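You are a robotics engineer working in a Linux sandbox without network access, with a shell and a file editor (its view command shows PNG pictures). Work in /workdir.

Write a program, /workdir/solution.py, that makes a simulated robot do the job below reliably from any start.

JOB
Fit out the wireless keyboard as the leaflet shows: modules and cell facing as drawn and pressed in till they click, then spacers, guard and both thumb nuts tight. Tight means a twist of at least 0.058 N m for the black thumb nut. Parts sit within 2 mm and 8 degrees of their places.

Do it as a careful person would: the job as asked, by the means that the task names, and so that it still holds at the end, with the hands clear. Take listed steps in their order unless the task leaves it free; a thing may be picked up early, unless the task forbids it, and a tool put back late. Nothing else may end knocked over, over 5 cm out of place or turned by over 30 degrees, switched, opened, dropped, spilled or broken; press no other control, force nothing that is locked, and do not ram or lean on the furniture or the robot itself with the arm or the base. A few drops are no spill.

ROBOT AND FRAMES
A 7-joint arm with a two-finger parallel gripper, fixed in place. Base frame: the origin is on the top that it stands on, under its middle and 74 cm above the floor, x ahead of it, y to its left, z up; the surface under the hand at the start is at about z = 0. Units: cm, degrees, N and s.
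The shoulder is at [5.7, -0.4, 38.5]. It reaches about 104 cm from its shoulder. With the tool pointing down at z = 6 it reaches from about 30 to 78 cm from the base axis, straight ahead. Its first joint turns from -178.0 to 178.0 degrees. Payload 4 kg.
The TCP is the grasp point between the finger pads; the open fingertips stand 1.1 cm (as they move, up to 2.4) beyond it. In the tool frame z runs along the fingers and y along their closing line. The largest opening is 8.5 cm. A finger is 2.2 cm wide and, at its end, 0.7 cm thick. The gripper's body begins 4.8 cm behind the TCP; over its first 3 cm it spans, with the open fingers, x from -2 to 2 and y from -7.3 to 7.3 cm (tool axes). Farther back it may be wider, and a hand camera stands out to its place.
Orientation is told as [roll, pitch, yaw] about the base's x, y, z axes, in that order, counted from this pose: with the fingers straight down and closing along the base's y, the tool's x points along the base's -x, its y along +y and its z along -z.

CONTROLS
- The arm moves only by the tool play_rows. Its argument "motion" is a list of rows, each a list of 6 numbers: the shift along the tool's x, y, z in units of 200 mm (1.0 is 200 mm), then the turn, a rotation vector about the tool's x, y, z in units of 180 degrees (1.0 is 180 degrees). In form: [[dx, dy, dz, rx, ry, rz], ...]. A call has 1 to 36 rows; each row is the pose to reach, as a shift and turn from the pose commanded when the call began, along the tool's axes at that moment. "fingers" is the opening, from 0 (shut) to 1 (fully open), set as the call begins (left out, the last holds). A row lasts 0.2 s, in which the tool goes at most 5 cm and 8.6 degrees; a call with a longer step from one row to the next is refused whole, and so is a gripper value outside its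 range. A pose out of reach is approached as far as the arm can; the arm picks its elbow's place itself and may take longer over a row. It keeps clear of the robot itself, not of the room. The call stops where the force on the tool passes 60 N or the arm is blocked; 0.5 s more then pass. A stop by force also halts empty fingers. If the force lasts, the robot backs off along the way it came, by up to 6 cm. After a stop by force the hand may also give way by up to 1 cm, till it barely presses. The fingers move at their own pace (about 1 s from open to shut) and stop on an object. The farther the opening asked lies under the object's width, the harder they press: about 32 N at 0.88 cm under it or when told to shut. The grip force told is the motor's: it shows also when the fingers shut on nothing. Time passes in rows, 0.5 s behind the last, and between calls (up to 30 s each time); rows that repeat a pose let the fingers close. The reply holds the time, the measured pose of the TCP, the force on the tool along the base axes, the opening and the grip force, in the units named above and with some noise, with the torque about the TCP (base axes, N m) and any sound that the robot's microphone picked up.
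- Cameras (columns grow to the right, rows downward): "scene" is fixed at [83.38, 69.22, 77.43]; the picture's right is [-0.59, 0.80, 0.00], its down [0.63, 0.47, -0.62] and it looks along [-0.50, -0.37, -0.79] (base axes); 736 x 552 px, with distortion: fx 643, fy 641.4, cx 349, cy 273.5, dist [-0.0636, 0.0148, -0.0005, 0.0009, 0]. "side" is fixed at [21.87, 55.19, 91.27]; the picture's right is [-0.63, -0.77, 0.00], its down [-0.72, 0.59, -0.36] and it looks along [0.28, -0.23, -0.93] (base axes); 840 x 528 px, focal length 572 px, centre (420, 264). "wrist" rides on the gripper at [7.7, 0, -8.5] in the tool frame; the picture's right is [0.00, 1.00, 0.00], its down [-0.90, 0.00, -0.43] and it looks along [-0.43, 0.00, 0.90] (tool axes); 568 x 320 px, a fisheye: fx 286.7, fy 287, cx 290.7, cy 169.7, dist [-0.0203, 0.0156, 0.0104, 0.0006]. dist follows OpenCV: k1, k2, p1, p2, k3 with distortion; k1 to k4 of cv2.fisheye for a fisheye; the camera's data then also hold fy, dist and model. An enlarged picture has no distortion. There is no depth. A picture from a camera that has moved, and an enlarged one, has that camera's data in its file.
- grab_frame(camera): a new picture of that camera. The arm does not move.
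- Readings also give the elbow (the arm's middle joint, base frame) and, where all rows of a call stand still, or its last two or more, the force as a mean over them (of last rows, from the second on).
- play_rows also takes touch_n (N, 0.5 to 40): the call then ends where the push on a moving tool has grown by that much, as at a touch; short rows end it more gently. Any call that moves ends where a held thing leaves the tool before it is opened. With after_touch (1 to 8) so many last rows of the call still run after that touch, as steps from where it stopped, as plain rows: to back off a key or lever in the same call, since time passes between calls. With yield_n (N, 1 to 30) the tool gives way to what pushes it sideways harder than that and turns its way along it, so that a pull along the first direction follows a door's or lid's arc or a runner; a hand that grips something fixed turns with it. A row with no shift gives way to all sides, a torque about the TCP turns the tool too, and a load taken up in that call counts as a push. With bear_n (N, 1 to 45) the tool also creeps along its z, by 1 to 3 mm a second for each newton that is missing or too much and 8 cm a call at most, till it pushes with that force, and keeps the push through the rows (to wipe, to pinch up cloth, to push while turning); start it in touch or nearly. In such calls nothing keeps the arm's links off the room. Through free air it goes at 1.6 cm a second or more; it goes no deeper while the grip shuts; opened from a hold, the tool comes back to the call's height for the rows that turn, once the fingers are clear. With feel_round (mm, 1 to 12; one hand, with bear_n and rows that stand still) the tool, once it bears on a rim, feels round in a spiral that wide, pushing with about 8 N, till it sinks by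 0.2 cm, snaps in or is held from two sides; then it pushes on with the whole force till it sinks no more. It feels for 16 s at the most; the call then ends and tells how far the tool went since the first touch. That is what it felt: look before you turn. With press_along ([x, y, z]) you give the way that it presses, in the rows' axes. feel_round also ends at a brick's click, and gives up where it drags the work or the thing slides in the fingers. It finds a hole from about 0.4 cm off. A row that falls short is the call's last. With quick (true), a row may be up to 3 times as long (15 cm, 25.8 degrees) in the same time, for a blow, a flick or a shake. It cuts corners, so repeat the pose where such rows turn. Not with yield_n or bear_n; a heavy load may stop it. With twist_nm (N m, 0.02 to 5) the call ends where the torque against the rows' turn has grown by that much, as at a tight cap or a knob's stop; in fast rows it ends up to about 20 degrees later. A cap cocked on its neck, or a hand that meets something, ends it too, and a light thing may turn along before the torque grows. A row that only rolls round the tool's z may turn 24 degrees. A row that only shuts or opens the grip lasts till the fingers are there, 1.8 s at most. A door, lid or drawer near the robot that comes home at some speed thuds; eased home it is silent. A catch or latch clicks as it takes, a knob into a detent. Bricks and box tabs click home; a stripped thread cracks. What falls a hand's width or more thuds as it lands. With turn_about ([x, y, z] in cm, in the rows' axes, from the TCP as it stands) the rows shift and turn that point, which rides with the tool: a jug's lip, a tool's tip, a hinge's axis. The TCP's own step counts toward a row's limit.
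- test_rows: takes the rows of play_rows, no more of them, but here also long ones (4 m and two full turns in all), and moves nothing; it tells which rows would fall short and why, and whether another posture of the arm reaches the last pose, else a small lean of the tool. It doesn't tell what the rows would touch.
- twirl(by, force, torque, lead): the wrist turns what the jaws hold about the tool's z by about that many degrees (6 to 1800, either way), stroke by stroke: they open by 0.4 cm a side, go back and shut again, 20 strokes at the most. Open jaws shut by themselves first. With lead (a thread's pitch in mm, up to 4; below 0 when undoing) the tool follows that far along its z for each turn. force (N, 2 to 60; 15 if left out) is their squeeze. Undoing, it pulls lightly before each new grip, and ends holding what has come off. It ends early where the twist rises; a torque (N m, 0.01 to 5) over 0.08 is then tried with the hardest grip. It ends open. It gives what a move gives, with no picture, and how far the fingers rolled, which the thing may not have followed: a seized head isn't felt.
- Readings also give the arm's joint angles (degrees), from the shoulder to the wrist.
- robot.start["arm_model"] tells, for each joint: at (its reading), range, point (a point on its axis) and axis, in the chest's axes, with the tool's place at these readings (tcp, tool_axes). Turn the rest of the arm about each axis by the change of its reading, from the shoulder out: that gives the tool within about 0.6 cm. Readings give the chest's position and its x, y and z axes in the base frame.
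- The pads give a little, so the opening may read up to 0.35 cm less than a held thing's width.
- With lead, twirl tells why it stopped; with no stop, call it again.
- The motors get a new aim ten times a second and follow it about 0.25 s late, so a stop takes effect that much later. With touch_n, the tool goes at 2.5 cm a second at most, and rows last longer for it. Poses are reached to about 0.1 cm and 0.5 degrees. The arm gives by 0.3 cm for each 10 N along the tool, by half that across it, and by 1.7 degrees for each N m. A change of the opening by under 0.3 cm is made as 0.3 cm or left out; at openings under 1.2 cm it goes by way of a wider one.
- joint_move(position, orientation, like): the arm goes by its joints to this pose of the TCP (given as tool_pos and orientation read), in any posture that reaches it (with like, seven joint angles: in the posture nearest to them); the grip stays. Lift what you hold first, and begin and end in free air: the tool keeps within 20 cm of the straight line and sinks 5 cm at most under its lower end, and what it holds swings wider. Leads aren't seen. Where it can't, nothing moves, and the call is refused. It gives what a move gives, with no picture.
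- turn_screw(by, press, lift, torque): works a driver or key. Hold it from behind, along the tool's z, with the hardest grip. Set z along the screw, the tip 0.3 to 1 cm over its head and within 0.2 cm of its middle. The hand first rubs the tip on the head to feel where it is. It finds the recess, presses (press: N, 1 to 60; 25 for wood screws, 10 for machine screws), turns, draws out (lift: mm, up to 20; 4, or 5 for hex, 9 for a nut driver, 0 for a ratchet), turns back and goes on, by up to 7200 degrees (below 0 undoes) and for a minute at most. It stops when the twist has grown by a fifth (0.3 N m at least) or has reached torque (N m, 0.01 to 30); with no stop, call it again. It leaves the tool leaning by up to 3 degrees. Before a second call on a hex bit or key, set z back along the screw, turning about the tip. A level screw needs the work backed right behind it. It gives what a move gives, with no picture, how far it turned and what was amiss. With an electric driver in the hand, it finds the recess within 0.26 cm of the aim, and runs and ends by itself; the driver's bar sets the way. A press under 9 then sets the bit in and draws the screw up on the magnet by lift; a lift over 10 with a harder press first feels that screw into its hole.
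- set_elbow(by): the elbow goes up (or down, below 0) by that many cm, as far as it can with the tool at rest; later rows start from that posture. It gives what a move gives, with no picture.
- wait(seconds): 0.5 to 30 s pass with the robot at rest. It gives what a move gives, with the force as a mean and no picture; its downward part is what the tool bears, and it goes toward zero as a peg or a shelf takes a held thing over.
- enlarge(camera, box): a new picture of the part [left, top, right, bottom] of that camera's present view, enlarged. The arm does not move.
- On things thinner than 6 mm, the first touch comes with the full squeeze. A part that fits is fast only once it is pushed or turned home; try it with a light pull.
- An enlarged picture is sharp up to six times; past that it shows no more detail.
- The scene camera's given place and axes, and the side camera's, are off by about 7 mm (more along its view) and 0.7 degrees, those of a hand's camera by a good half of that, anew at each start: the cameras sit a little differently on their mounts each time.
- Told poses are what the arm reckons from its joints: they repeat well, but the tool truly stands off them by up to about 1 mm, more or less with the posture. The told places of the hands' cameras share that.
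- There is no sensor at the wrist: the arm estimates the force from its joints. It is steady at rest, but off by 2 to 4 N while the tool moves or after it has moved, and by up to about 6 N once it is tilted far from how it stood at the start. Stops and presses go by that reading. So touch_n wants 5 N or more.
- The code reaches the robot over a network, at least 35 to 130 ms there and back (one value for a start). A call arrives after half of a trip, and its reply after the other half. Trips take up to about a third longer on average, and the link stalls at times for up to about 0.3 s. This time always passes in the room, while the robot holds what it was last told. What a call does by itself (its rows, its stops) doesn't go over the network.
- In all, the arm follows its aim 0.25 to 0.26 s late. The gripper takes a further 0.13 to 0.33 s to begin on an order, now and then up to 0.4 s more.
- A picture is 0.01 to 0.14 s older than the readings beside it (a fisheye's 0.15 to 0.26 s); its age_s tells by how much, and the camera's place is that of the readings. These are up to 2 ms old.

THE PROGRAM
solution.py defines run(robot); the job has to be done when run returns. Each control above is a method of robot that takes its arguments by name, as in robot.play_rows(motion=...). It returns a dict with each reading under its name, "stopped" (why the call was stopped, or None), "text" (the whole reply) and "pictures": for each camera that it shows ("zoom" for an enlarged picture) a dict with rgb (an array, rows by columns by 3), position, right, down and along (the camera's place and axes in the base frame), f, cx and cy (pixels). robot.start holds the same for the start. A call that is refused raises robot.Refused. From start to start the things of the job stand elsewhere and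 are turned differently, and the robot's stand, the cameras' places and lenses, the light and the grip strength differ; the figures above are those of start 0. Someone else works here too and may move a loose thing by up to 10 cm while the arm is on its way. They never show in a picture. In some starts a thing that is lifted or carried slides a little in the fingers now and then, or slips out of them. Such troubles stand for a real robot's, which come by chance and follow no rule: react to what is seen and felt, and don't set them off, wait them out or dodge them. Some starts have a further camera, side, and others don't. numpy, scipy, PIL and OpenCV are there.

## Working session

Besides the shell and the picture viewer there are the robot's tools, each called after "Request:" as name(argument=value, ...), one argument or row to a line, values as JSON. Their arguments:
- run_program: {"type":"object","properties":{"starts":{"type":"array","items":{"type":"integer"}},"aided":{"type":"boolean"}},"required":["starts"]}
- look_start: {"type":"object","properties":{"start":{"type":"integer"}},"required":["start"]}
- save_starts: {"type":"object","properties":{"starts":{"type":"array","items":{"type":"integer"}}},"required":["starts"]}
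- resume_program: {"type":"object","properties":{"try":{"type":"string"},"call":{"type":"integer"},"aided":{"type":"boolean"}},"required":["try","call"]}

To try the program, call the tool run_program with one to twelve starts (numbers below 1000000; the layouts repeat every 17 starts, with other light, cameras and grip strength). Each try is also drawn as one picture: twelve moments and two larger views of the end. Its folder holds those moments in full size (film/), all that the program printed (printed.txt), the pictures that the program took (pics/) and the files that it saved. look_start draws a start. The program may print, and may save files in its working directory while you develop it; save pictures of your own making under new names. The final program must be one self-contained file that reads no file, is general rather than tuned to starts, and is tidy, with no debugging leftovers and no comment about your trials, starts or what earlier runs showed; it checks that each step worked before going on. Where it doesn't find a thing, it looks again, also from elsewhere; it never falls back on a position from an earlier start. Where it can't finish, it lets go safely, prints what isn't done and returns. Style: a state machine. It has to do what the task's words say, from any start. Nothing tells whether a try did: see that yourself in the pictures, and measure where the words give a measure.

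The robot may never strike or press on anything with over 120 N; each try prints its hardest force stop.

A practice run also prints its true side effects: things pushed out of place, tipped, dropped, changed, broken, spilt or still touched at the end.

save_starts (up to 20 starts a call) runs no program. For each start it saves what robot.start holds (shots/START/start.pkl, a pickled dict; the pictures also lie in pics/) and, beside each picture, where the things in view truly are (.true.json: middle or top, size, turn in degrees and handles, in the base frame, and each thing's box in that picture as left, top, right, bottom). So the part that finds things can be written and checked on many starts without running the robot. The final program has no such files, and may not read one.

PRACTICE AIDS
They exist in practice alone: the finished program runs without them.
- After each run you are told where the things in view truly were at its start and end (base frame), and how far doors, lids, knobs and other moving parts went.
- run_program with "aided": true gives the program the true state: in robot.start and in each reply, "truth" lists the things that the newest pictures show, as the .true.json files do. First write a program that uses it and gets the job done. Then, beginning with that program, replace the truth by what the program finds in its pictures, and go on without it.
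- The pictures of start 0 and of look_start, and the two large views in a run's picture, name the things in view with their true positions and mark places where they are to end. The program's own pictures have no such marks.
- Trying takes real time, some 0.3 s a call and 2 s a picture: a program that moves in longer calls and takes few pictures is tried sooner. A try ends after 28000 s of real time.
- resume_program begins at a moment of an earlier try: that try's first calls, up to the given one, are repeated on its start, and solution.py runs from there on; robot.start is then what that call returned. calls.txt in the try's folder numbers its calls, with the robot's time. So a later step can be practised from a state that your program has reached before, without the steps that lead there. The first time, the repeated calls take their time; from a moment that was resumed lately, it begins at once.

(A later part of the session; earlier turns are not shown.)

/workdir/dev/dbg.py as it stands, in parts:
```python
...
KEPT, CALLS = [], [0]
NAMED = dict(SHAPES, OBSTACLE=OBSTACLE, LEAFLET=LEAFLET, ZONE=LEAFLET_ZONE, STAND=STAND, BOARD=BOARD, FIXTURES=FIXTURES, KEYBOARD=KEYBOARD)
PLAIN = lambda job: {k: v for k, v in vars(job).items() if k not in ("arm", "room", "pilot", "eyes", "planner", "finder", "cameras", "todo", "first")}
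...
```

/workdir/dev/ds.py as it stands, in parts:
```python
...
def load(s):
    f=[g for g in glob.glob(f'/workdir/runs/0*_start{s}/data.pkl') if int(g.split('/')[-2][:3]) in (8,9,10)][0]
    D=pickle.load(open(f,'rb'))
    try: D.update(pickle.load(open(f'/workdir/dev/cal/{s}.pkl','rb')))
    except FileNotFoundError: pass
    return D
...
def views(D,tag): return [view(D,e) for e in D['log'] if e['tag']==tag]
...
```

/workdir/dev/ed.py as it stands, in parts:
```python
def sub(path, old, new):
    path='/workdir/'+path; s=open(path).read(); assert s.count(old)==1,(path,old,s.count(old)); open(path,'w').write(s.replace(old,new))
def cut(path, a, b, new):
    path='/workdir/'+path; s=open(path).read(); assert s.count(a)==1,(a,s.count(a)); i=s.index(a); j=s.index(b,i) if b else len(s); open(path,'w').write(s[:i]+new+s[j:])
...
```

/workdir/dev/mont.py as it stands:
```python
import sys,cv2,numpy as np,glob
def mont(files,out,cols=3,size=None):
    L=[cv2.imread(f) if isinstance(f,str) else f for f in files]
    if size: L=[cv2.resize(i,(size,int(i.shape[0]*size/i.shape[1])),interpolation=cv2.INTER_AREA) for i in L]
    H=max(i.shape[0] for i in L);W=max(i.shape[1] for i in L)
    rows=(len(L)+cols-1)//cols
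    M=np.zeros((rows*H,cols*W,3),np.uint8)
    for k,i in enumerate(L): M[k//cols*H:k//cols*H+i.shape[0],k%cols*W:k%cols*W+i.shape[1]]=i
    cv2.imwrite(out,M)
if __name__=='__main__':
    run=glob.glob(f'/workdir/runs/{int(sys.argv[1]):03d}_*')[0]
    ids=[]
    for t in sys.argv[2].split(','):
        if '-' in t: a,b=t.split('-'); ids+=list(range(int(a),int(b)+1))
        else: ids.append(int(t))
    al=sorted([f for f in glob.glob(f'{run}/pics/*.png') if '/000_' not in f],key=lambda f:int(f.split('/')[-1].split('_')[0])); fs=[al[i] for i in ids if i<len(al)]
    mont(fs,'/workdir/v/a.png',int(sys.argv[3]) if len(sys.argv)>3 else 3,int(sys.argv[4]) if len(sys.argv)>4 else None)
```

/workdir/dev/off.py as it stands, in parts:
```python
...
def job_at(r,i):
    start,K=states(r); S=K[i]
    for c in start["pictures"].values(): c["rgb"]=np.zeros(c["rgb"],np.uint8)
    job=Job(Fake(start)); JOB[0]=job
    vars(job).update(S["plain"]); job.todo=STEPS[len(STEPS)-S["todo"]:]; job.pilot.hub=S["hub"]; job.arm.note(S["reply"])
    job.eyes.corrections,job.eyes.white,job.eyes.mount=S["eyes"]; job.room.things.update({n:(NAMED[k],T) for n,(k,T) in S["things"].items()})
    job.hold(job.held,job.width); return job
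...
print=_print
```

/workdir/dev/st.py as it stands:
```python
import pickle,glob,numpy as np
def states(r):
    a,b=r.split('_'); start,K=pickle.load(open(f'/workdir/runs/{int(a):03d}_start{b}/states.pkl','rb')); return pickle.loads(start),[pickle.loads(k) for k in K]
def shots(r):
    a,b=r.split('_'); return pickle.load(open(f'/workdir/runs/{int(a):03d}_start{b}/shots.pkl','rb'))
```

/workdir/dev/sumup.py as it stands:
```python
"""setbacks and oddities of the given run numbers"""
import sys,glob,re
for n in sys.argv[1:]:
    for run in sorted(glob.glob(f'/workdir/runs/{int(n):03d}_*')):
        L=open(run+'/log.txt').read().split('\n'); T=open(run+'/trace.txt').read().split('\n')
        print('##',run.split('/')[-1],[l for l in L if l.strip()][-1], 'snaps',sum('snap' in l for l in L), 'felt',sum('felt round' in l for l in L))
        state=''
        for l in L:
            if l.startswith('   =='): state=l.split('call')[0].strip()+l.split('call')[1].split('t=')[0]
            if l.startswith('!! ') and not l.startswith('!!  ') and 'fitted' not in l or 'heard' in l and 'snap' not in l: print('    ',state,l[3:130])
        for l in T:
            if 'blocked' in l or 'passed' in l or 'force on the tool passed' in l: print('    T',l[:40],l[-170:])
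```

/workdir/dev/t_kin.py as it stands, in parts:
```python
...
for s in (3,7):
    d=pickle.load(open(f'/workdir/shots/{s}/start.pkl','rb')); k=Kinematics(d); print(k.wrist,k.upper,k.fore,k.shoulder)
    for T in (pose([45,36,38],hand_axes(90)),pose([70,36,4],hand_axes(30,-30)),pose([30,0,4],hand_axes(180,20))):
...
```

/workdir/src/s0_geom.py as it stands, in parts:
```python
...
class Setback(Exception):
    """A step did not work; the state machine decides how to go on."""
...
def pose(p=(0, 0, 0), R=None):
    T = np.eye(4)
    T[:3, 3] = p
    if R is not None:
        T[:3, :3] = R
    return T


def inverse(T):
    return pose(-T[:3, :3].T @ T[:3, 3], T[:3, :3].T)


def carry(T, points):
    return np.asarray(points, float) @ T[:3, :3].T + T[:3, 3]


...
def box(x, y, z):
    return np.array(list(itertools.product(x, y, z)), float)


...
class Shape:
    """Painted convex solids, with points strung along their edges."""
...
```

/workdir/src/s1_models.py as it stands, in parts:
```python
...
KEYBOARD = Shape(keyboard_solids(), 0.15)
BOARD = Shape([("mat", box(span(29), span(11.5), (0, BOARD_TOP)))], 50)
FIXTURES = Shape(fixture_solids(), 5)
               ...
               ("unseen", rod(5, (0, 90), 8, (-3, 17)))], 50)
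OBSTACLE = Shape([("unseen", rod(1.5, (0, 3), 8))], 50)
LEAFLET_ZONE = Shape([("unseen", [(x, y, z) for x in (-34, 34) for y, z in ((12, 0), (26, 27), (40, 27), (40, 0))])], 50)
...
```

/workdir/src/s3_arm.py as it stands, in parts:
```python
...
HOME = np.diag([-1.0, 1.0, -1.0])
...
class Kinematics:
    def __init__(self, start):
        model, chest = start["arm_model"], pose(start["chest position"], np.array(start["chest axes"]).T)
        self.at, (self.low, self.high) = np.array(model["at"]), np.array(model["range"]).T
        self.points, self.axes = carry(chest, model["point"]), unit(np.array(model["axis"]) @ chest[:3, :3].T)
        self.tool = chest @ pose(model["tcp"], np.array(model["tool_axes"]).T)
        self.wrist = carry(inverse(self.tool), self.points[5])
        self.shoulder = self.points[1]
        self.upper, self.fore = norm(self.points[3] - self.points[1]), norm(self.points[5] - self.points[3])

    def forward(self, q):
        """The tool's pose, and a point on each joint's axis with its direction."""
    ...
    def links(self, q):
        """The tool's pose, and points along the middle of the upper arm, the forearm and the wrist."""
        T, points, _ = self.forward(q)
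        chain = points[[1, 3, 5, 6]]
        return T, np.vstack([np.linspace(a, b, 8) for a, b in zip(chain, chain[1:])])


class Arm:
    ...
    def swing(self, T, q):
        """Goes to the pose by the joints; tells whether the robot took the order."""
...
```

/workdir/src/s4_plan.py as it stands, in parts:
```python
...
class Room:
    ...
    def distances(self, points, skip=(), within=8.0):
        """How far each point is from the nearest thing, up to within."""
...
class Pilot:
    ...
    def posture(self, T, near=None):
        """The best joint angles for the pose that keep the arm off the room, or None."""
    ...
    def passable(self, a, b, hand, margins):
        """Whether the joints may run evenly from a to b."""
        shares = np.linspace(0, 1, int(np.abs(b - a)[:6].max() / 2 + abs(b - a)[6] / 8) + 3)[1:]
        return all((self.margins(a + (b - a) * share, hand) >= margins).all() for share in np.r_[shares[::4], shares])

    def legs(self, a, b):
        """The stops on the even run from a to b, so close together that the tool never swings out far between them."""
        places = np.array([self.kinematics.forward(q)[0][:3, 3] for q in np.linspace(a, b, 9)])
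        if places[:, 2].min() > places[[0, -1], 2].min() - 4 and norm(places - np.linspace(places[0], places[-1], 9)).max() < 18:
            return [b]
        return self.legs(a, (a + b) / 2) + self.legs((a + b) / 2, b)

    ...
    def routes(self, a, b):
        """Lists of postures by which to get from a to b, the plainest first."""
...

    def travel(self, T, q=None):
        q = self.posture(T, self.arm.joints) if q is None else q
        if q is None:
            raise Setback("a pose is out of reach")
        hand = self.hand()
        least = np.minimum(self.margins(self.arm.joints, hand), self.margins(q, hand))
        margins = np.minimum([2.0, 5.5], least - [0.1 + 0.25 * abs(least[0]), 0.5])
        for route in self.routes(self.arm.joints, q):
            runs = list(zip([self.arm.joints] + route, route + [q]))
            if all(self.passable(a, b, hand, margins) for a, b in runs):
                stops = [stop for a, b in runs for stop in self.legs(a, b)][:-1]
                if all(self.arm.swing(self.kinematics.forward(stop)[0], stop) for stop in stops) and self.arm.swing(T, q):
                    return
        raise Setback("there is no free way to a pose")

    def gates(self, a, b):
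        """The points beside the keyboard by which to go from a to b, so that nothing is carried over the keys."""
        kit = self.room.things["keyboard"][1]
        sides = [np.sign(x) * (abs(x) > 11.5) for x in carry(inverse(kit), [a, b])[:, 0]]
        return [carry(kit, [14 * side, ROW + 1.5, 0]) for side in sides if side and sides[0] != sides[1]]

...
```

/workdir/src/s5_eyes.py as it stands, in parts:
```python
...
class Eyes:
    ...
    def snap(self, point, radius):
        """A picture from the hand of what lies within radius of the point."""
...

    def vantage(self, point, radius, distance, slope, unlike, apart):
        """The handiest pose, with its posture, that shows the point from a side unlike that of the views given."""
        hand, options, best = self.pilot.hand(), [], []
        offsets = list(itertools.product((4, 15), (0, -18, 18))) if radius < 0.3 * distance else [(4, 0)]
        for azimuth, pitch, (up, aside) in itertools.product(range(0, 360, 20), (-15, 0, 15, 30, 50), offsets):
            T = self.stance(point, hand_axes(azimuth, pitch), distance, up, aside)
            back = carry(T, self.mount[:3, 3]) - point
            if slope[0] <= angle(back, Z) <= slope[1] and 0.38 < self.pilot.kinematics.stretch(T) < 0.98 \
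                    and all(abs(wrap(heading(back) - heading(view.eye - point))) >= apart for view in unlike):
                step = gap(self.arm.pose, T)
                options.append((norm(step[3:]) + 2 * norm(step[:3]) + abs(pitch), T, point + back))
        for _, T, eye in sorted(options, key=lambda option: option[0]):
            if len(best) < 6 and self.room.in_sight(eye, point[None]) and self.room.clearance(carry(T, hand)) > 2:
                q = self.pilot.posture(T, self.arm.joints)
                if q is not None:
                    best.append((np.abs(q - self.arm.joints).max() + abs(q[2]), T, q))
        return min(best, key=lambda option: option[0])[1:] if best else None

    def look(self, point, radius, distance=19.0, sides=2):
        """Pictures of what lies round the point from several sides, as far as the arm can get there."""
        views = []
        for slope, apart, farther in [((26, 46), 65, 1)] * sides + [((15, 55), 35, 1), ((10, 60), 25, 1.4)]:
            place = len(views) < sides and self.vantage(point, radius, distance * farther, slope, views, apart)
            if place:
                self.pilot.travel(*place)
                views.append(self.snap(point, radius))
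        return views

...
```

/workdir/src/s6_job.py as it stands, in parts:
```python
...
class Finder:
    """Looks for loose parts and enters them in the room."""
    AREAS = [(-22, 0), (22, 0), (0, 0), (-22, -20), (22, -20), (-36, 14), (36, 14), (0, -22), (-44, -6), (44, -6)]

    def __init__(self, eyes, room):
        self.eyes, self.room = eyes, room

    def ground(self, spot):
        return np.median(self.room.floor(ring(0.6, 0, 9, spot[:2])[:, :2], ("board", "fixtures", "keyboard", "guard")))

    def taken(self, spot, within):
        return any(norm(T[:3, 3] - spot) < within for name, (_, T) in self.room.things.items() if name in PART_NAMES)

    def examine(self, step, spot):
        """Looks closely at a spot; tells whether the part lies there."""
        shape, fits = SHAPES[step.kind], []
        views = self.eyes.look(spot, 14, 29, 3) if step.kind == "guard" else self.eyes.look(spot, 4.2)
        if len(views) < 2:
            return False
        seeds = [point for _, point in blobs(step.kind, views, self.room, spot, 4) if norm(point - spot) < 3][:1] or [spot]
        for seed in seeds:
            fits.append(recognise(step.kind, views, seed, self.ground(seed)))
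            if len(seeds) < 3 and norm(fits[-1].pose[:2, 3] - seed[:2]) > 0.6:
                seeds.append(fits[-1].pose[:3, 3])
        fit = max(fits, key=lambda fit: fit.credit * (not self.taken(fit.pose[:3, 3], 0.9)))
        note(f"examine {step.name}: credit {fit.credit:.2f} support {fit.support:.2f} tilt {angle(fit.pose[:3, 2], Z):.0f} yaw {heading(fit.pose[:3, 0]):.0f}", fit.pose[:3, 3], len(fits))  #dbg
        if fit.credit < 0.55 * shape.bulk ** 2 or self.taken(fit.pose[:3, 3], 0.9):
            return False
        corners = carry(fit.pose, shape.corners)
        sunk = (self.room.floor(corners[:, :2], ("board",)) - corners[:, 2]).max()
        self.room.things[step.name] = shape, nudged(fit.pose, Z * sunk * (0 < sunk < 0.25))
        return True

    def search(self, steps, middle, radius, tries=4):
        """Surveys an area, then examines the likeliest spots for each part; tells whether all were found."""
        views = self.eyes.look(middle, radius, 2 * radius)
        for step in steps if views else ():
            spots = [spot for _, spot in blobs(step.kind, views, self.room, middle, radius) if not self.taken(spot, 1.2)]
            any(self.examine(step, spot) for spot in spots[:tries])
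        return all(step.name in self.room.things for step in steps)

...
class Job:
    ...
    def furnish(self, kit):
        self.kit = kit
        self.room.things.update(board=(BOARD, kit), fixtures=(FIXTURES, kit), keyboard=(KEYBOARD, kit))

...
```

View /workdir/v/a.png

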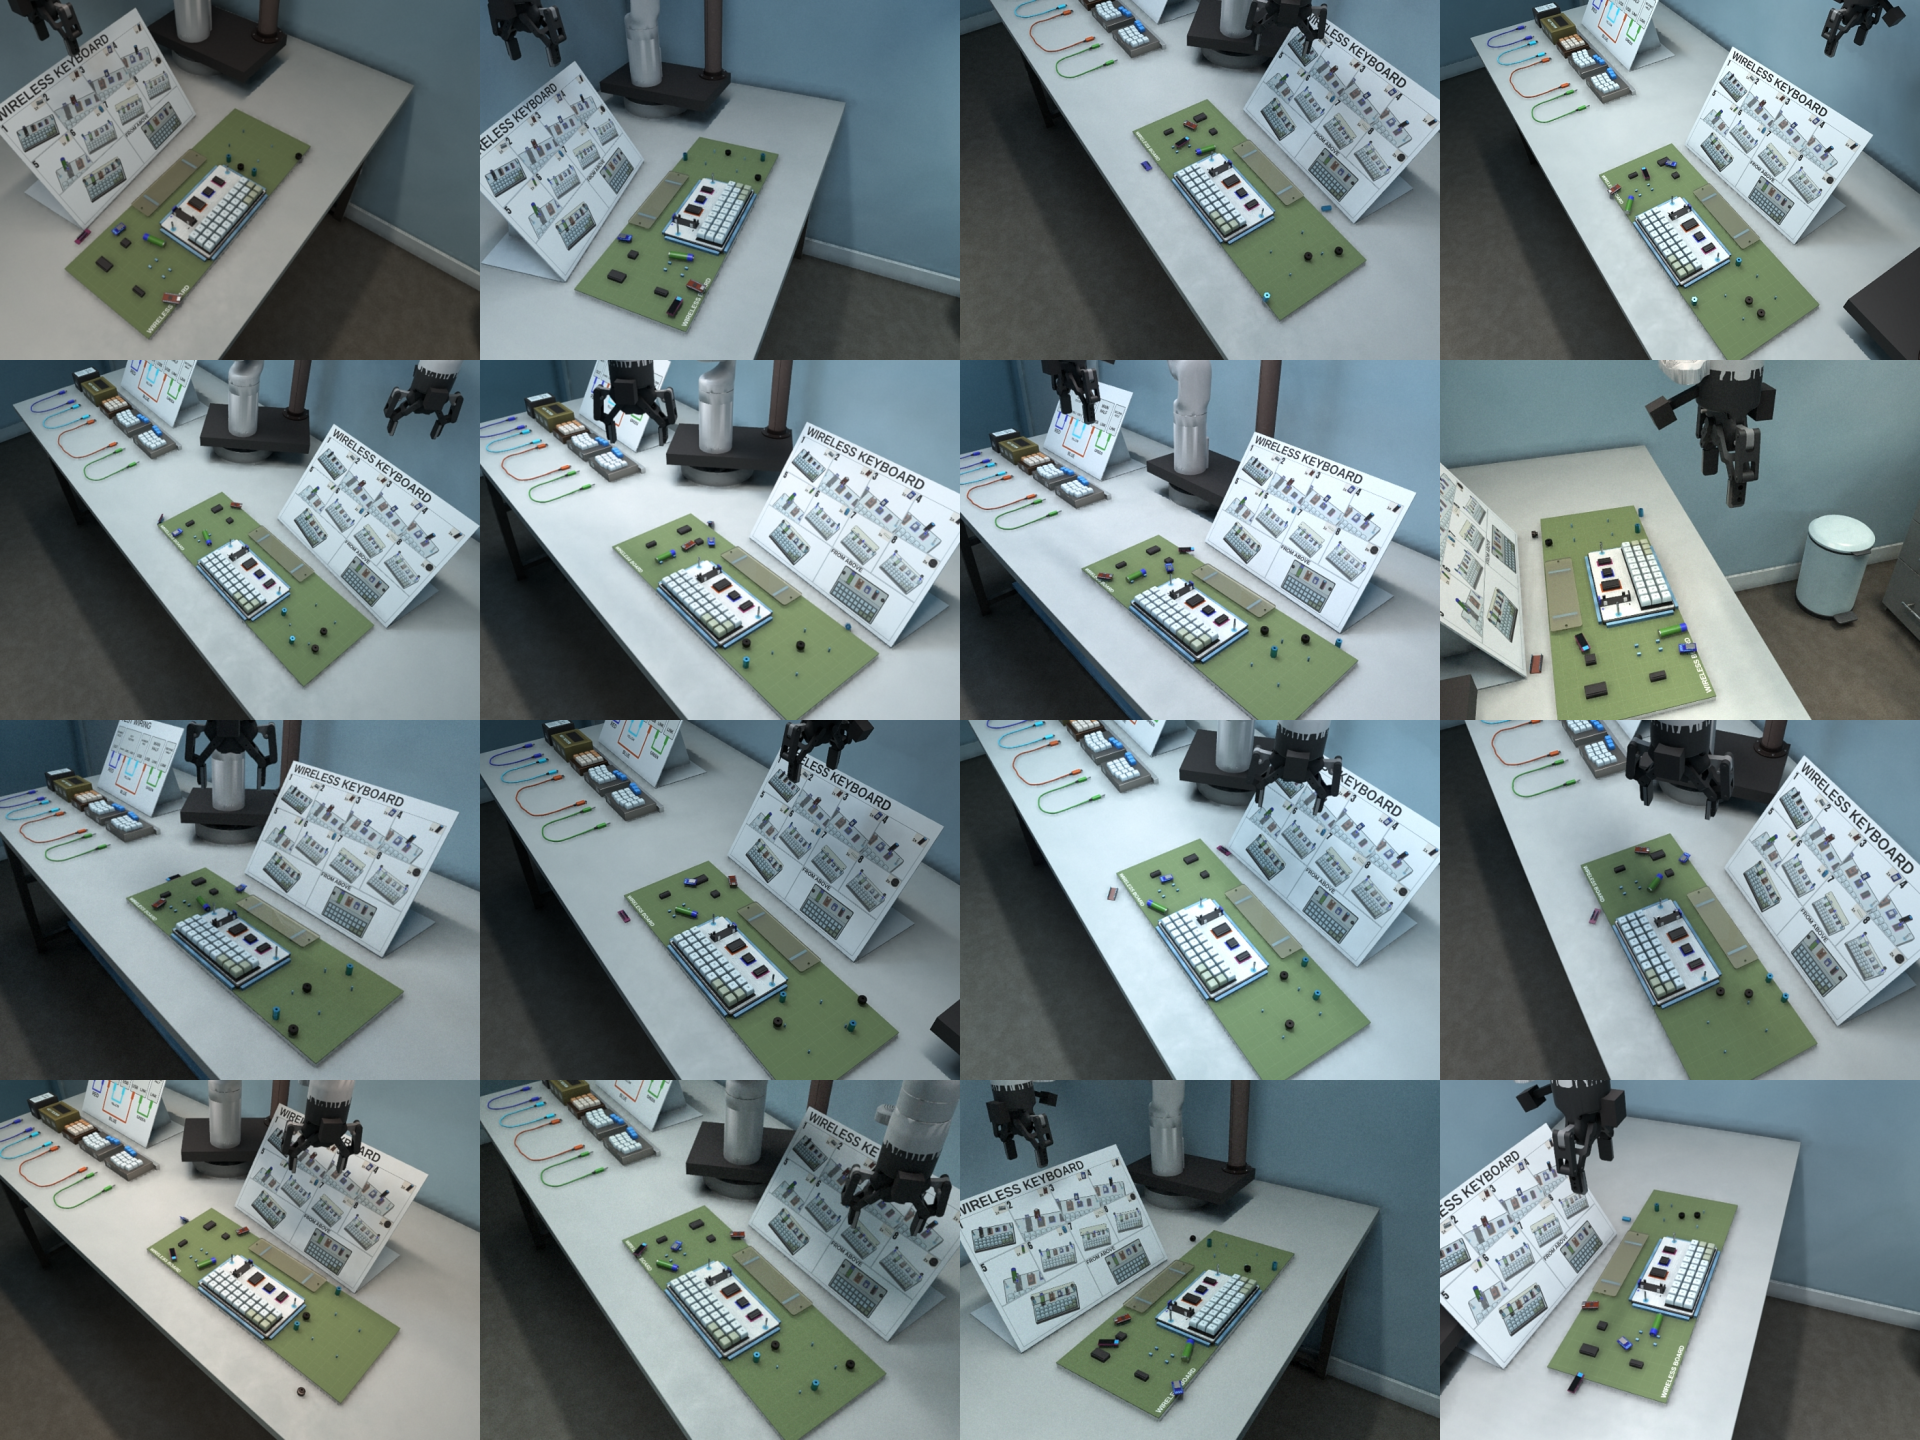

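```bash
cd /workdir; cat > dev/t35.py <<'E'
exec(open('/workdir/dev/off.py').read())
import re
for run in sorted(glob.glob('/workdir/runs/03[67]_*')+glob.glob('/workdir/runs/041_*')):
    r=run.split('/')[-1]; r=str(int(r[:3]))+'_'+r.split('start')[1]
    start,KK=states(r)
    job=job_at(r,3); K=inverse(job.kit); kin=job.pilot.kinematics
    Q=[np.array(S['reply']['joint angles']) for S in KK[1:]]
    L=np.vstack([carry(K,kin.links(q)[1]) for q in Q])
    T0=pose(start['tool_pos'],HOME)
    print(r,int(r.split('_')[1])%17,'base',carry(K,[0,0,0]).round(0),'sh',carry(K,kin.shoulder).round(0),'start',carry(K,start['tool_pos']).round(0),'links',L.min(0).round(0),L.max(0).round(0))
E
python dev/t35.py
```

```text
36_10 10 base [-45.  33.   0.] sh [-41.  29.  38.] start [-1. 11. 30.] links [-61. -23.  13.] [22. 41. 75.]
36_2 2 base [-45.  33.  -0.] sh [-41.  29.  38.] start [-8. 13. 30.] links [-62. -29.  12.] [25. 38. 75.]
36_4 4 base [-45.  33.  -0.] sh [-41.  28.  38.] start [10. 35. 33.] links [-56. -25.  15.] [23. 29. 75.]
36_6 6 base [-40.  38.  -0.] sh [-41.  32.  38.] start [-30.  -7.  36.] links [-41. -16.  20.] [24. 32. 75.]
36_7 7 base [-45.  33.  -0.] sh [-45.  27.  38.] start [-18. -15.  30.] links [-56. -15.  14.] [23. 27. 72.]
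36_9 9 base [45. 33.  0.] sh [39. 34. 39.] start [-6. 18. 33.] links [-22. -28.  15.] [39. 34. 74.]
37_11 11 base [-45.  28.  -0.] sh [-41.  24.  38.] start [-2. -1. 36.] links [-41. -29.  15.] [19. 43. 75.]
37_12 12 base [-45.  33.  -0.] sh [-41.  28.  38.] start [ 1. 12. 28.] links [-46. -23.  13.] [22. 36. 75.]
37_13 13 base [-35.  28.   0.] sh [-31.  23.  39.] start [17. 14. 27.] links [-31. -15.  20.] [24. 24. 79.]
37_14 14 base [45. 33.  0.] sh [39. 34. 39.] start [-9. 34. 30.] links [-25. -16.  15.] [39. 34. 74.]
37_15 15 base [-45.  38.  -0.] sh [-45.  32.  38.] start [-14.   4.  35.] links [-46. -15.  15.] [20. 32. 71.]
37_16 16 base [-45.  23.   0.] sh [-41.  19.  38.] start [ 5. 12. 26.] links [-41. -15.  20.] [20. 26. 77.]
37_8 8 base [-45.  33.  -0.] sh [-41.  29.  38.] start [-3. -1. 33.] links [-41. -27.  14.] [22. 37. 74.]
41_102 0 base [45. 33. -0.] sh [39. 34. 38.] start [-8. 17. 26.] links [-24. -15.  13.] [50. 39. 75.]
41_103 1 base [45. 33. -0.] sh [38. 33. 38.] start [ 38. -15.  29.] links [-23. -15.  20.] [39. 34. 74.]
41_104 2 base [-45.  33.  -0.] sh [-41.  28.  38.] start [ 9. 37. 28.] links [-60. -16.  14.] [25. 41. 74.]
41_105 3 base [45. 33. -0.] sh [38. 33. 38.] start [ 36. -12.  33.] links [-23. -16.  20.] [39. 34. 73.]
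41_106 4 base [-45.  33.  -0.] sh [-41.  29.  38.] start [-2. -1. 36.] links [-48. -23.  17.] [23. 29. 74.]
41_107 5 base [-45.  33.  -0.] sh [-41.  29.  38.] start [ 3.  8. 31.] links [-41. -15.  17.] [29. 29. 75.]
41_108 6 base [-40.  38.   0.] sh [-40.  31.  38.] start [ 4. 34. 36.] links [-41. -16.  20.] [24. 32. 76.]
41_109 7 base [-45.  33.   0.] sh [-45.  27.  39.] start [-24. -17.  26.] links [-57. -15.  15.] [23. 27. 73.]
41_110 8 base [-45.  33.  -0.] sh [-41.  29.  38.] start [-4.  9. 26.] links [-41. -16.  20.] [23. 29. 74.]
41_111 9 base [45. 33. -0.] sh [39. 34. 38.] start [ 1.  1. 36.] links [-22. -28.  14.] [39. 34. 74.]
41_112 10 base [-45.  33.   0.] sh [-41.  28.  38.] start [12. 16. 27.] links [-63. -34.  13.] [23. 38. 74.]
41_113 11 base [-45.  28.   0.] sh [-41.  24.  38.] start [-24. -22.  31.] links [-41. -29.  14.] [23. 24. 77.]
```

```bash
cd /workdir; cat > dev/t36.py <<'E'
exec(open('/workdir/dev/off.py').read())
out=[]
for r,s in (('37_8',8),('37_14',14),('36_4',4),('37_15',15)):
    job=job_at(r,3); S=pickle.load(open(f'/workdir/shots/{s}/start.pkl','rb')); p=S['pictures']['scene']
    R=np.array([p['right'],p['down'],p['along']]).T; K=np.array([[p['f'],0,p['cx']],[0,p.get('fy',p['f']),p['cy']],[0,0,1]])
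    im=cv2.resize(p['rgb'][:,:,::-1],None,fx=1.25,fy=1.25)
    def px(P):
        q=(carry(job.kit,P)-p['position'])@R; q=q[q[:,2]>5]
        if not len(q): return []
        uv=cv2.projectPoints(q,np.zeros(3),np.zeros(3),K,np.array(p.get('dist',[0]*5),float))[0].reshape(-1,2)*1.25
        return uv[(np.abs(q[:,:2]/q[:,2:]).max(1)<0.8)]
    for x in range(-120,81,20):
        for u in px(np.c_[np.full(100,x),np.linspace(-30,70,100),np.zeros(100)]): cv2.circle(im,tuple(u.astype(int)),1,(0,0,255),-1)
    for y in range(-20,61,20):
        for u in px(np.c_[np.linspace(-120,80,200),np.full(200,y),np.zeros(200)]): cv2.circle(im,tuple(u.astype(int)),1,(255,0,0),-1)
    for x in range(-120,81,20):
        for y in (-20,20,60):
            for u in px(np.array([[x,y,0]])): cv2.putText(im,f'{x},{y}',tuple(u.astype(int)),0,0.45,(0,255,255),1)
    out.append(im)
from mont import mont
mont(out,'/workdir/v/a.png',2)
E
python dev/t36.py
```

```text
(no output)
```

View /workdir/v/a.png

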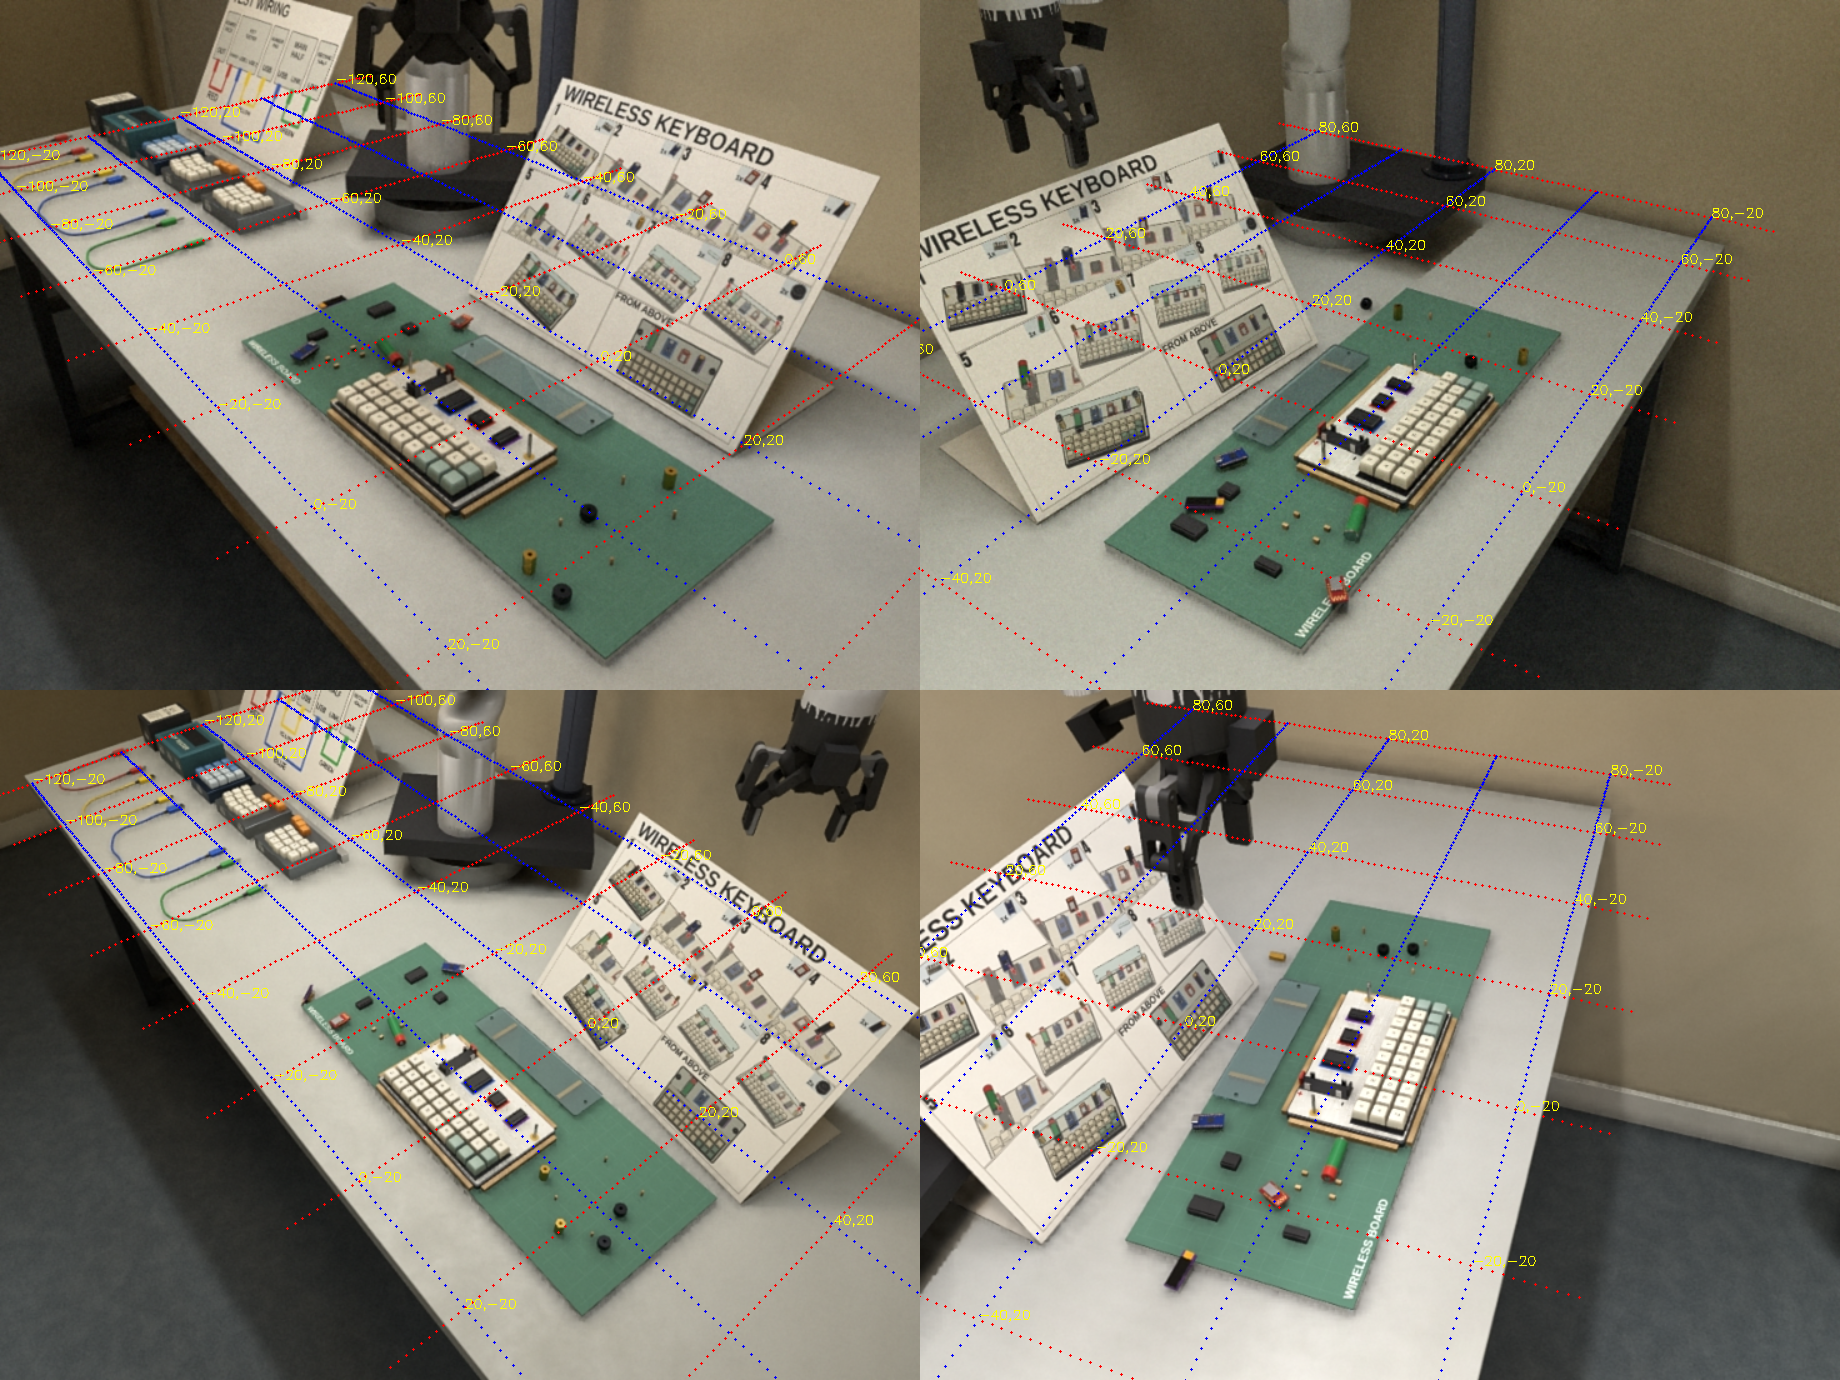

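```bash
cd /workdir; python dev/sumup.py 36 37 41 | cut -c1-190; cat dev/x_guard.py; cat dev/t33.py
```

```text
## 036_start10 !! The keyboard is fitted out. snaps 4 felt 0
     == [5] 109 lay_down blue module  lay_down: stopped in row 3: the held thing left the tool; the commanded pose is now the measured one
     == [17] 179 bring red module  bring: stopped in row 8: the held thing left the tool; the commanded pose is now the measured one
     == [26] 253 set_down red module  set_down: the red module does not stand on its seat
     == [37] 323 lay_down purple module  lay_down: stopped in row 24: the held thing left the tool; the commanded pose is now the measured one
## 036_start2 !! The keyboard is fitted out. snaps 4 felt 0
     == [16] 181 lay_down red module  lay_down: stopped in row 24: the held thing left the tool; the commanded pose is now the measured one
## 036_start4 !! The keyboard is fitted out. snaps 4 felt 0
## 036_start6 !! The keyboard is fitted out. snaps 4 felt 0
     == [12] 134 pick red module  pick: the red module is not where it was
     == [24] 210 bring purple module  bring: stopped in row 8: the held thing left the tool; the commanded pose is now the measured one
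## 036_start7 !! The keyboard is fitted out. snaps 4 felt 0
     == [59] 425 check right spacer  check: the right spacer does not look seated
## 036_start9 !! The keyboard is fitted out. snaps 4 felt 0
     == [21] 199 lay_down purple module  lay_down: the purple module has left the fingers
     == [23] 205 locate purple module  locate: the held thing left the tool; the commanded pose is now the measured one
## 037_start11 !! The keyboard is fitted out. snaps 4 felt 0
     == [27] 241 lay_down purple module  lay_down: the place to lay the part down is not free
    T 247 t=444.1 play_rows 23 [-3.67  0.07  2 .2, 144.4] F[-1.3, 2.0, 1.2] M[-0.38, 0.1, -0.37] o=1.4 stopped in row 14: the arm was blocked (forearm on something outside); the commanded po
## 037_start12 !! The keyboard is fitted out. snaps 4 felt 0
     == [18] 190 set_down red module  set_down: the red module does not stand on its seat
## 037_start13 !! The keyboard is fitted out. snaps 4 felt 0
## 037_start14 !! The keyboard is fitted out. snaps 4 felt 1
     == [68] 427 line_up left thumb nut  line_up: the left thumb nut has slid in the fingers
## 037_start15 !! The keyboard is fitted out. snaps 4 felt 0
## 037_start16 !! The keyboard is fitted out. snaps 4 felt 0
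## 037_start8 !! The keyboard is fitted out. snaps 4 felt 0
     == [24] 221 bring purple module  bring: stopped in row 11: the held thing left the tool; the commanded pose is now the measured one
## 041_start102 !! Not done: guard, left thumb nut, right thumb nut snaps 4 felt 0
     == [61] 418 line_up guard  line_up: the guard has left the fingers
     == [63] 419 locate guard  locate: the held thing left the tool; the commanded pose is now the measured one
     == [65] 420 locate guard  locate: the guard was not found
     == [67] 474 locate guard  locate: the guard was not found
     == [69] 528 locate guard  locate: the guard was not found
     == [70] 582 finish guard  Not done: guard, left thumb nut, right thumb nut
## 041_start103 !! The keyboard is fitted out. snaps 4 felt 1
     == [62] 398 line_up left thumb nut  line_up: the left thumb nut has slid in the fingers
## 041_start104 !! The keyboard is fitted out. snaps 4 felt 0
## 041_start105 !! The keyboard is fitted out. snaps 4 felt 0
## 041_start106 !! The keyboard is fitted out. snaps 4 felt 0
## 041_start107 !! Not done: right spacer, guard, left thumb nut, right thumb nut snaps 4 felt 1
     == [49] 334 pick right spacer  pick: the right spacer is not where it was
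     == [52] 346 pick right spacer  pick: the fingers did not close on the right spacer as planned
     == [55] 362 pick right spacer  pick: the fingers did not close on the right spacer as planned
     == [58] 381 pick right spacer  pick: there is no room to grip the right spacer
     == [61] 387 pick right spacer  pick: there is no room to grip the right spacer
     == [64] 393 pick right spacer  pick: there is no room to grip the right spacer
     == [67] 399 pick right spacer  pick: there is no room to grip the right spacer
     == [70] 405 pick right spacer  pick: there is no room to grip the right spacer
     == [73] 411 pick right spacer  pick: there is no room to grip the right spacer
     == [76] 417 pick right spacer  pick: there is no room to grip the right spacer
     == [79] 423 pick right spacer  pick: there is no room to grip the right spacer
     == [80] 423 finish right spacer  Not done: right spacer, guard, left thumb nut, right thumb nut
## 041_start108 !! The keyboard is fitted out. snaps 4 felt 0
## 041_start109 !! The keyboard is fitted out. snaps 4 felt 2
## 041_start110 !! The keyboard is fitted out. snaps 4 felt 1
     == [39] 280 pick left spacer  pick: the left spacer is not where it was
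## 041_start111 !! The keyboard is fitted out. snaps 4 felt 0
## 041_start112 !! The keyboard is fitted out. snaps 4 felt 0
## 041_start113 !! The keyboard is fitted out. snaps 4 felt 1
     == [66] 428 pick left thumb nut  pick: the left thumb nut is not where it was

def _experiment(self):
    arm=self.arm; T=self.room.things["guard"][1]
    grasp=self.planner.choose("guard","guard",T,[])
    arm.fingers(6.5); self.pilot.travel(nudged(T@grasp.grip,Z*HOVER),grasp.posture)
    R0=(T@grasp.grip)[:3,:3]
    for roll,bite in [(0,0.3),(0,0.2),(0,0.15),(0,0.1),(0,0.05),(5,0.3),(10,0.3),(15,0.3),(20,0.3),(25,0.3),(-10,0.2),(-15,0.2)]:
        T=Fit(SHAPES["guard"],T,[self.snap(T)],(20,14,10,6,4,3,2),(0.5,0.5,0.02,0.1,0.1,2)).pose
        R=R0@turn(X*roll); s,c=abs(np.sin(np.radians(roll))),np.cos(np.radians(roll)); width=5.4*c+0.3*s
        H=pose(T[:3,3]+R@np.array([1.4,0,2.7*s-0.15*c+bite-tip_depth(width)]),R)
        arm.glide(nudged(H,Z*HOVER),0.7); arm.fingers(width+0.8); arm.settle(nudged(H,Z*HOVER)); hit=arm.feel(0.15-HOVER,0.25); arm.glide(H,0.2); arm.settle(H)
        arm.fingers(0); a=arm.opening; f=arm.reply["force"]; b=None
        if a>4:
            arm.play(arm.line(nudged(arm.pose,Z*0.6),0.3)); arm.call("wait",seconds=8); b=arm.opening; self.snap(T); arm.play(arm.line(H,0.3))
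        print(f"roll {roll} bite {bite} width {width:.2f}: hit {hit} shut {a} force {f} grip {arm.reply['grasp_force']} later {b}")
        arm.fingers(6.5); arm.rest(); arm.glide(nudged(arm.pose,Z*HOVER),0.7); arm.glide(nudged(T@grasp.grip,Z*HOVER))
Job.pick=_experiment
exec(open('/workdir/dev/off.py').read())
import time
def show(job,name,kind,T):
    t=time.time(); g=job.planner.choose(name,kind,T,[])
    if not g: return print('none',time.time()-t)
    H=T@g.grip; print(f'w {g.width:.2f} open {g.opening:.2f} work {g.work} cost {g.cost-g.work:.2f} lean {angle(H[:3,2],-Z):.0f} roll {H[2,1]:.2f} az {heading(H[:3,0])-heading(job.kit[:3,0]):.0f} tipz {carry(H,Z*tip_depth(g.width))[2]:.2f} t {time.time()-t:.1f}')
    return g
for k in (52,55,58):
    job=job_at('41_107',k); T=job.room.things['right spacer'][1]; g=show(job,'right spacer','spacer',T)
    job.arm.pose=nudged(T@g.grip,Z*HOVER); job.arm.joints=g.posture; job.arm.opening=g.width; job.hold(inverse(g.grip),g.width); del job.room.things['right spacer']
    t=time.time(); job.planner.laying('right spacer','spacer',job.held,g.width); flush(); print(time.time()-t)
job=job_at('41_102',65); views=[view_at('41_102',p,job)[0] for p in (91,92,108)]
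T=recognise('guard',views,np.array([45,30,2.5]),1).pose; job.room.things['guard']=SHAPES['guard'],T; print(T)
show(job,'guard','guard',T)
g=job.planner.cheapest('guard','guard',T,job.planner.rough_grips); H=T@g.grip; print(g.cost,g.width,H)
```

```bash
cd /workdir; cat > /tmp/e.py <<'E'
exec(open('/workdir/dev/ed.py').read())
sub(M,'''OBSTACLE = Shape(''','''SURROUNDINGS = Shape([("unseen", box(x, y, (0, top))) for x, y, top in (
    ((-130, 80), (52, 70), 150), ((64, 80), (-90, 70), 150), ((-130, -54), (-24, 70), 8), ((-130, -68), (15, 70), 36))], 500)
OBSTACLE = Shape(''')
sub(J,'''        self.room.things.update(board=(BOARD, kit), fixtures=(FIXTURES, kit), keyboard=(KEYBOARD, kit))''',
'''        self.room.things.update(board=(BOARD, kit), fixtures=(FIXTURES, kit), keyboard=(KEYBOARD, kit), surroundings=(SURROUNDINGS, kit))''')
cut(P,'''    def travel(self, T, q=None):''','''    def gates(self''','''    def gets_to(self, T, q):
        """Goes to the pose, in the posture q, by the plainest free route; tells whether there was one that the robot took."""
        hand = self.hand()
        least = np.minimum(self.margins(self.arm.joints, hand), self.margins(q, hand))
        margins = np.minimum([2.0, 5.5], least - [0.1 + 0.25 * abs(least[0]), 0.5])
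        runs = (list(zip([self.arm.joints] + route, route + [q])) for route in self.routes(self.arm.joints, q))
        for route in itertools.islice((route for route in runs if all(self.passable(a, b, hand, margins) for a, b in route)), 3):
            stops = [stop for a, b in route for stop in self.legs(a, b)][:-1]
            if all(self.arm.swing(self.kinematics.forward(stop)[0], stop) for stop in stops) and self.arm.swing(T, q):
                return True
        return False

    def travel(self, T, q=None):
        q = self.posture(T, self.arm.joints) if q is None else q
        if q is None or not self.gets_to(T, q):
            raise Setback("there is no free way to a pose")

''')
sub(E,'''    def vantage(self, point, radius, distance, slope, unlike, apart):
        """The handiest pose, with its posture, that shows the point from a side unlike that of the views given."""''',
'''    def vantages(self, point, radius, distance, slope, unlike, apart):
        """The handiest poses, with their postures, that show the point from a side unlike that of the views given."""''')
sub(E,'''        return min(best, key=lambda option: option[0])[1:] if best else None''','''        return [option[1:] for option in sorted(best, key=lambda option: option[0])[::3]]''')
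sub(E,'''            place = len(views) < sides and self.vantage(point, radius, distance * farther, slope, views, apart)
            if place:
                self.pilot.travel(*place)
                views.append(self.snap(point, radius))''','''            if len(views) < sides and any(self.pilot.gets_to(*place) for place in
                                          self.vantages(point, radius, distance * farther, slope, views, apart)):
                views.append(self.snap(point, radius))''')
sub(J,'''    AREAS = [(-22, 0), (22, 0), (0, 0), (-22, -20), (22, -20), (-36, 14), (36, 14), (0, -22), (-44, -6), (44, -6)]''',
'''    AREAS = [(-22, 0), (22, 0), (0, 0), (-22, -14), (22, -14), (-32, 10), (32, 10), (0, -14), (-40, -8), (40, -8)]''')
sub(J,'''    def examine(self, step, spot):''','''    def plausible(self, spot):
        """Whether a lost part could lie there: on the free table, and not where another one lies."""
        x, y, _ = carry(inverse(self.room.things["board"][1]), spot)
        return abs(x) < 52 and -24 < y < 30 and not self.taken(spot, 1.2) \\
            and self.room.distances(spot[None], set(self.room.things) - {"stand", "leaflet"})[0] > 0

    def examine(self, step, spot):''')
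sub(J,'''middle, radius) if not self.taken(spot, 1.2)]''','''middle, radius) if self.plausible(spot)]''')
E
cat dev/ed.py; python /tmp/e.py; sed -i 's/STAND=STAND,/STAND=STAND, SURROUNDINGS=SURROUNDINGS,/' dev/dbg.py; grep -n "guard" runs/041_start104/log.txt | head; grep -n "def cut" -A6 dev/ed.py; sed -n '/    def gets_to/,/def gates/p' src/s4_plan.py
```

```text
def sub(path, old, new):
    path='/workdir/'+path; s=open(path).read(); assert s.count(old)==1,(path,old,s.count(old)); open(path,'w').write(s.replace(old,new))
def cut(path, a, b, new):
    path='/workdir/'+path; s=open(path).read(); assert s.count(a)==1,(a,s.count(a)); i=s.index(a); j=s.index(b,i) if b else len(s); open(path,'w').write(s[:i]+new+s[j:])
G,M,V,A,P,E,J=['src/'+n for n in ('s0_geom.py','s1_models.py','s2_vision.py','s3_arm.py','s4_plan.py','s5_eyes.py','s6_job.py')]
5:   guard support 0.89 [-5.98  5.96  1.87  0.19  0.11 -0.04] (pic 12) (pic 13) (pic 14) (pic 15)
192:   == [64] call 449 begin_step guard t=774
193:   == [65] call 449 pick guard t=774
198:   == [66] call 461 bring guard t=791
199:   == [67] call 463 line_up guard t=794 (pic 96)
203:   == [68] call 470 set_down guard t=800
205:   == [69] call 474 check guard t=808 (pic 99)
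207:   == [70] call 476 end_step guard t=809
3:def cut(path, a, b, new):
4-    path='/workdir/'+path; s=open(path).read(); assert s.count(a)==1,(a,s.count(a)); i=s.index(a); j=s.index(b,i) if b else len(s); open(path,'w').write(s[:i]+new+s[j:])
5-G,M,V,A,P,E,J=['src/'+n for n in ('s0_geom.py','s1_models.py','s2_vision.py','s3_arm.py','s4_plan.py','s5_eyes.py','s6_job.py')]
    def gets_to(self, T, q):
        """Goes to the pose, in the posture q, by the plainest free route; tells whether there was one that the robot took."""
        hand = self.hand()
        least = np.minimum(self.margins(self.arm.joints, hand), self.margins(q, hand))
        margins = np.minimum([2.0, 5.5], least - [0.1 + 0.25 * abs(least[0]), 0.5])
        runs = (list(zip([self.arm.joints] + route, route + [q])) for route in self.routes(self.arm.joints, q))
        for route in itertools.islice((route for route in runs if all(self.passable(a, b, hand, margins) for a, b in route)), 3):
            stops = [stop for a, b in route for stop in self.legs(a, b)][:-1]
            if all(self.arm.swing(self.kinematics.forward(stop)[0], stop) for stop in stops) and self.arm.swing(T, q):
                return True
        return False

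    def travel(self, T, q=None):
        q = self.posture(T, self.arm.joints) if q is None else q
        if q is None or not self.gets_to(T, q):
            raise Setback("there is no free way to a pose")

    def gates(self, a, b):
```

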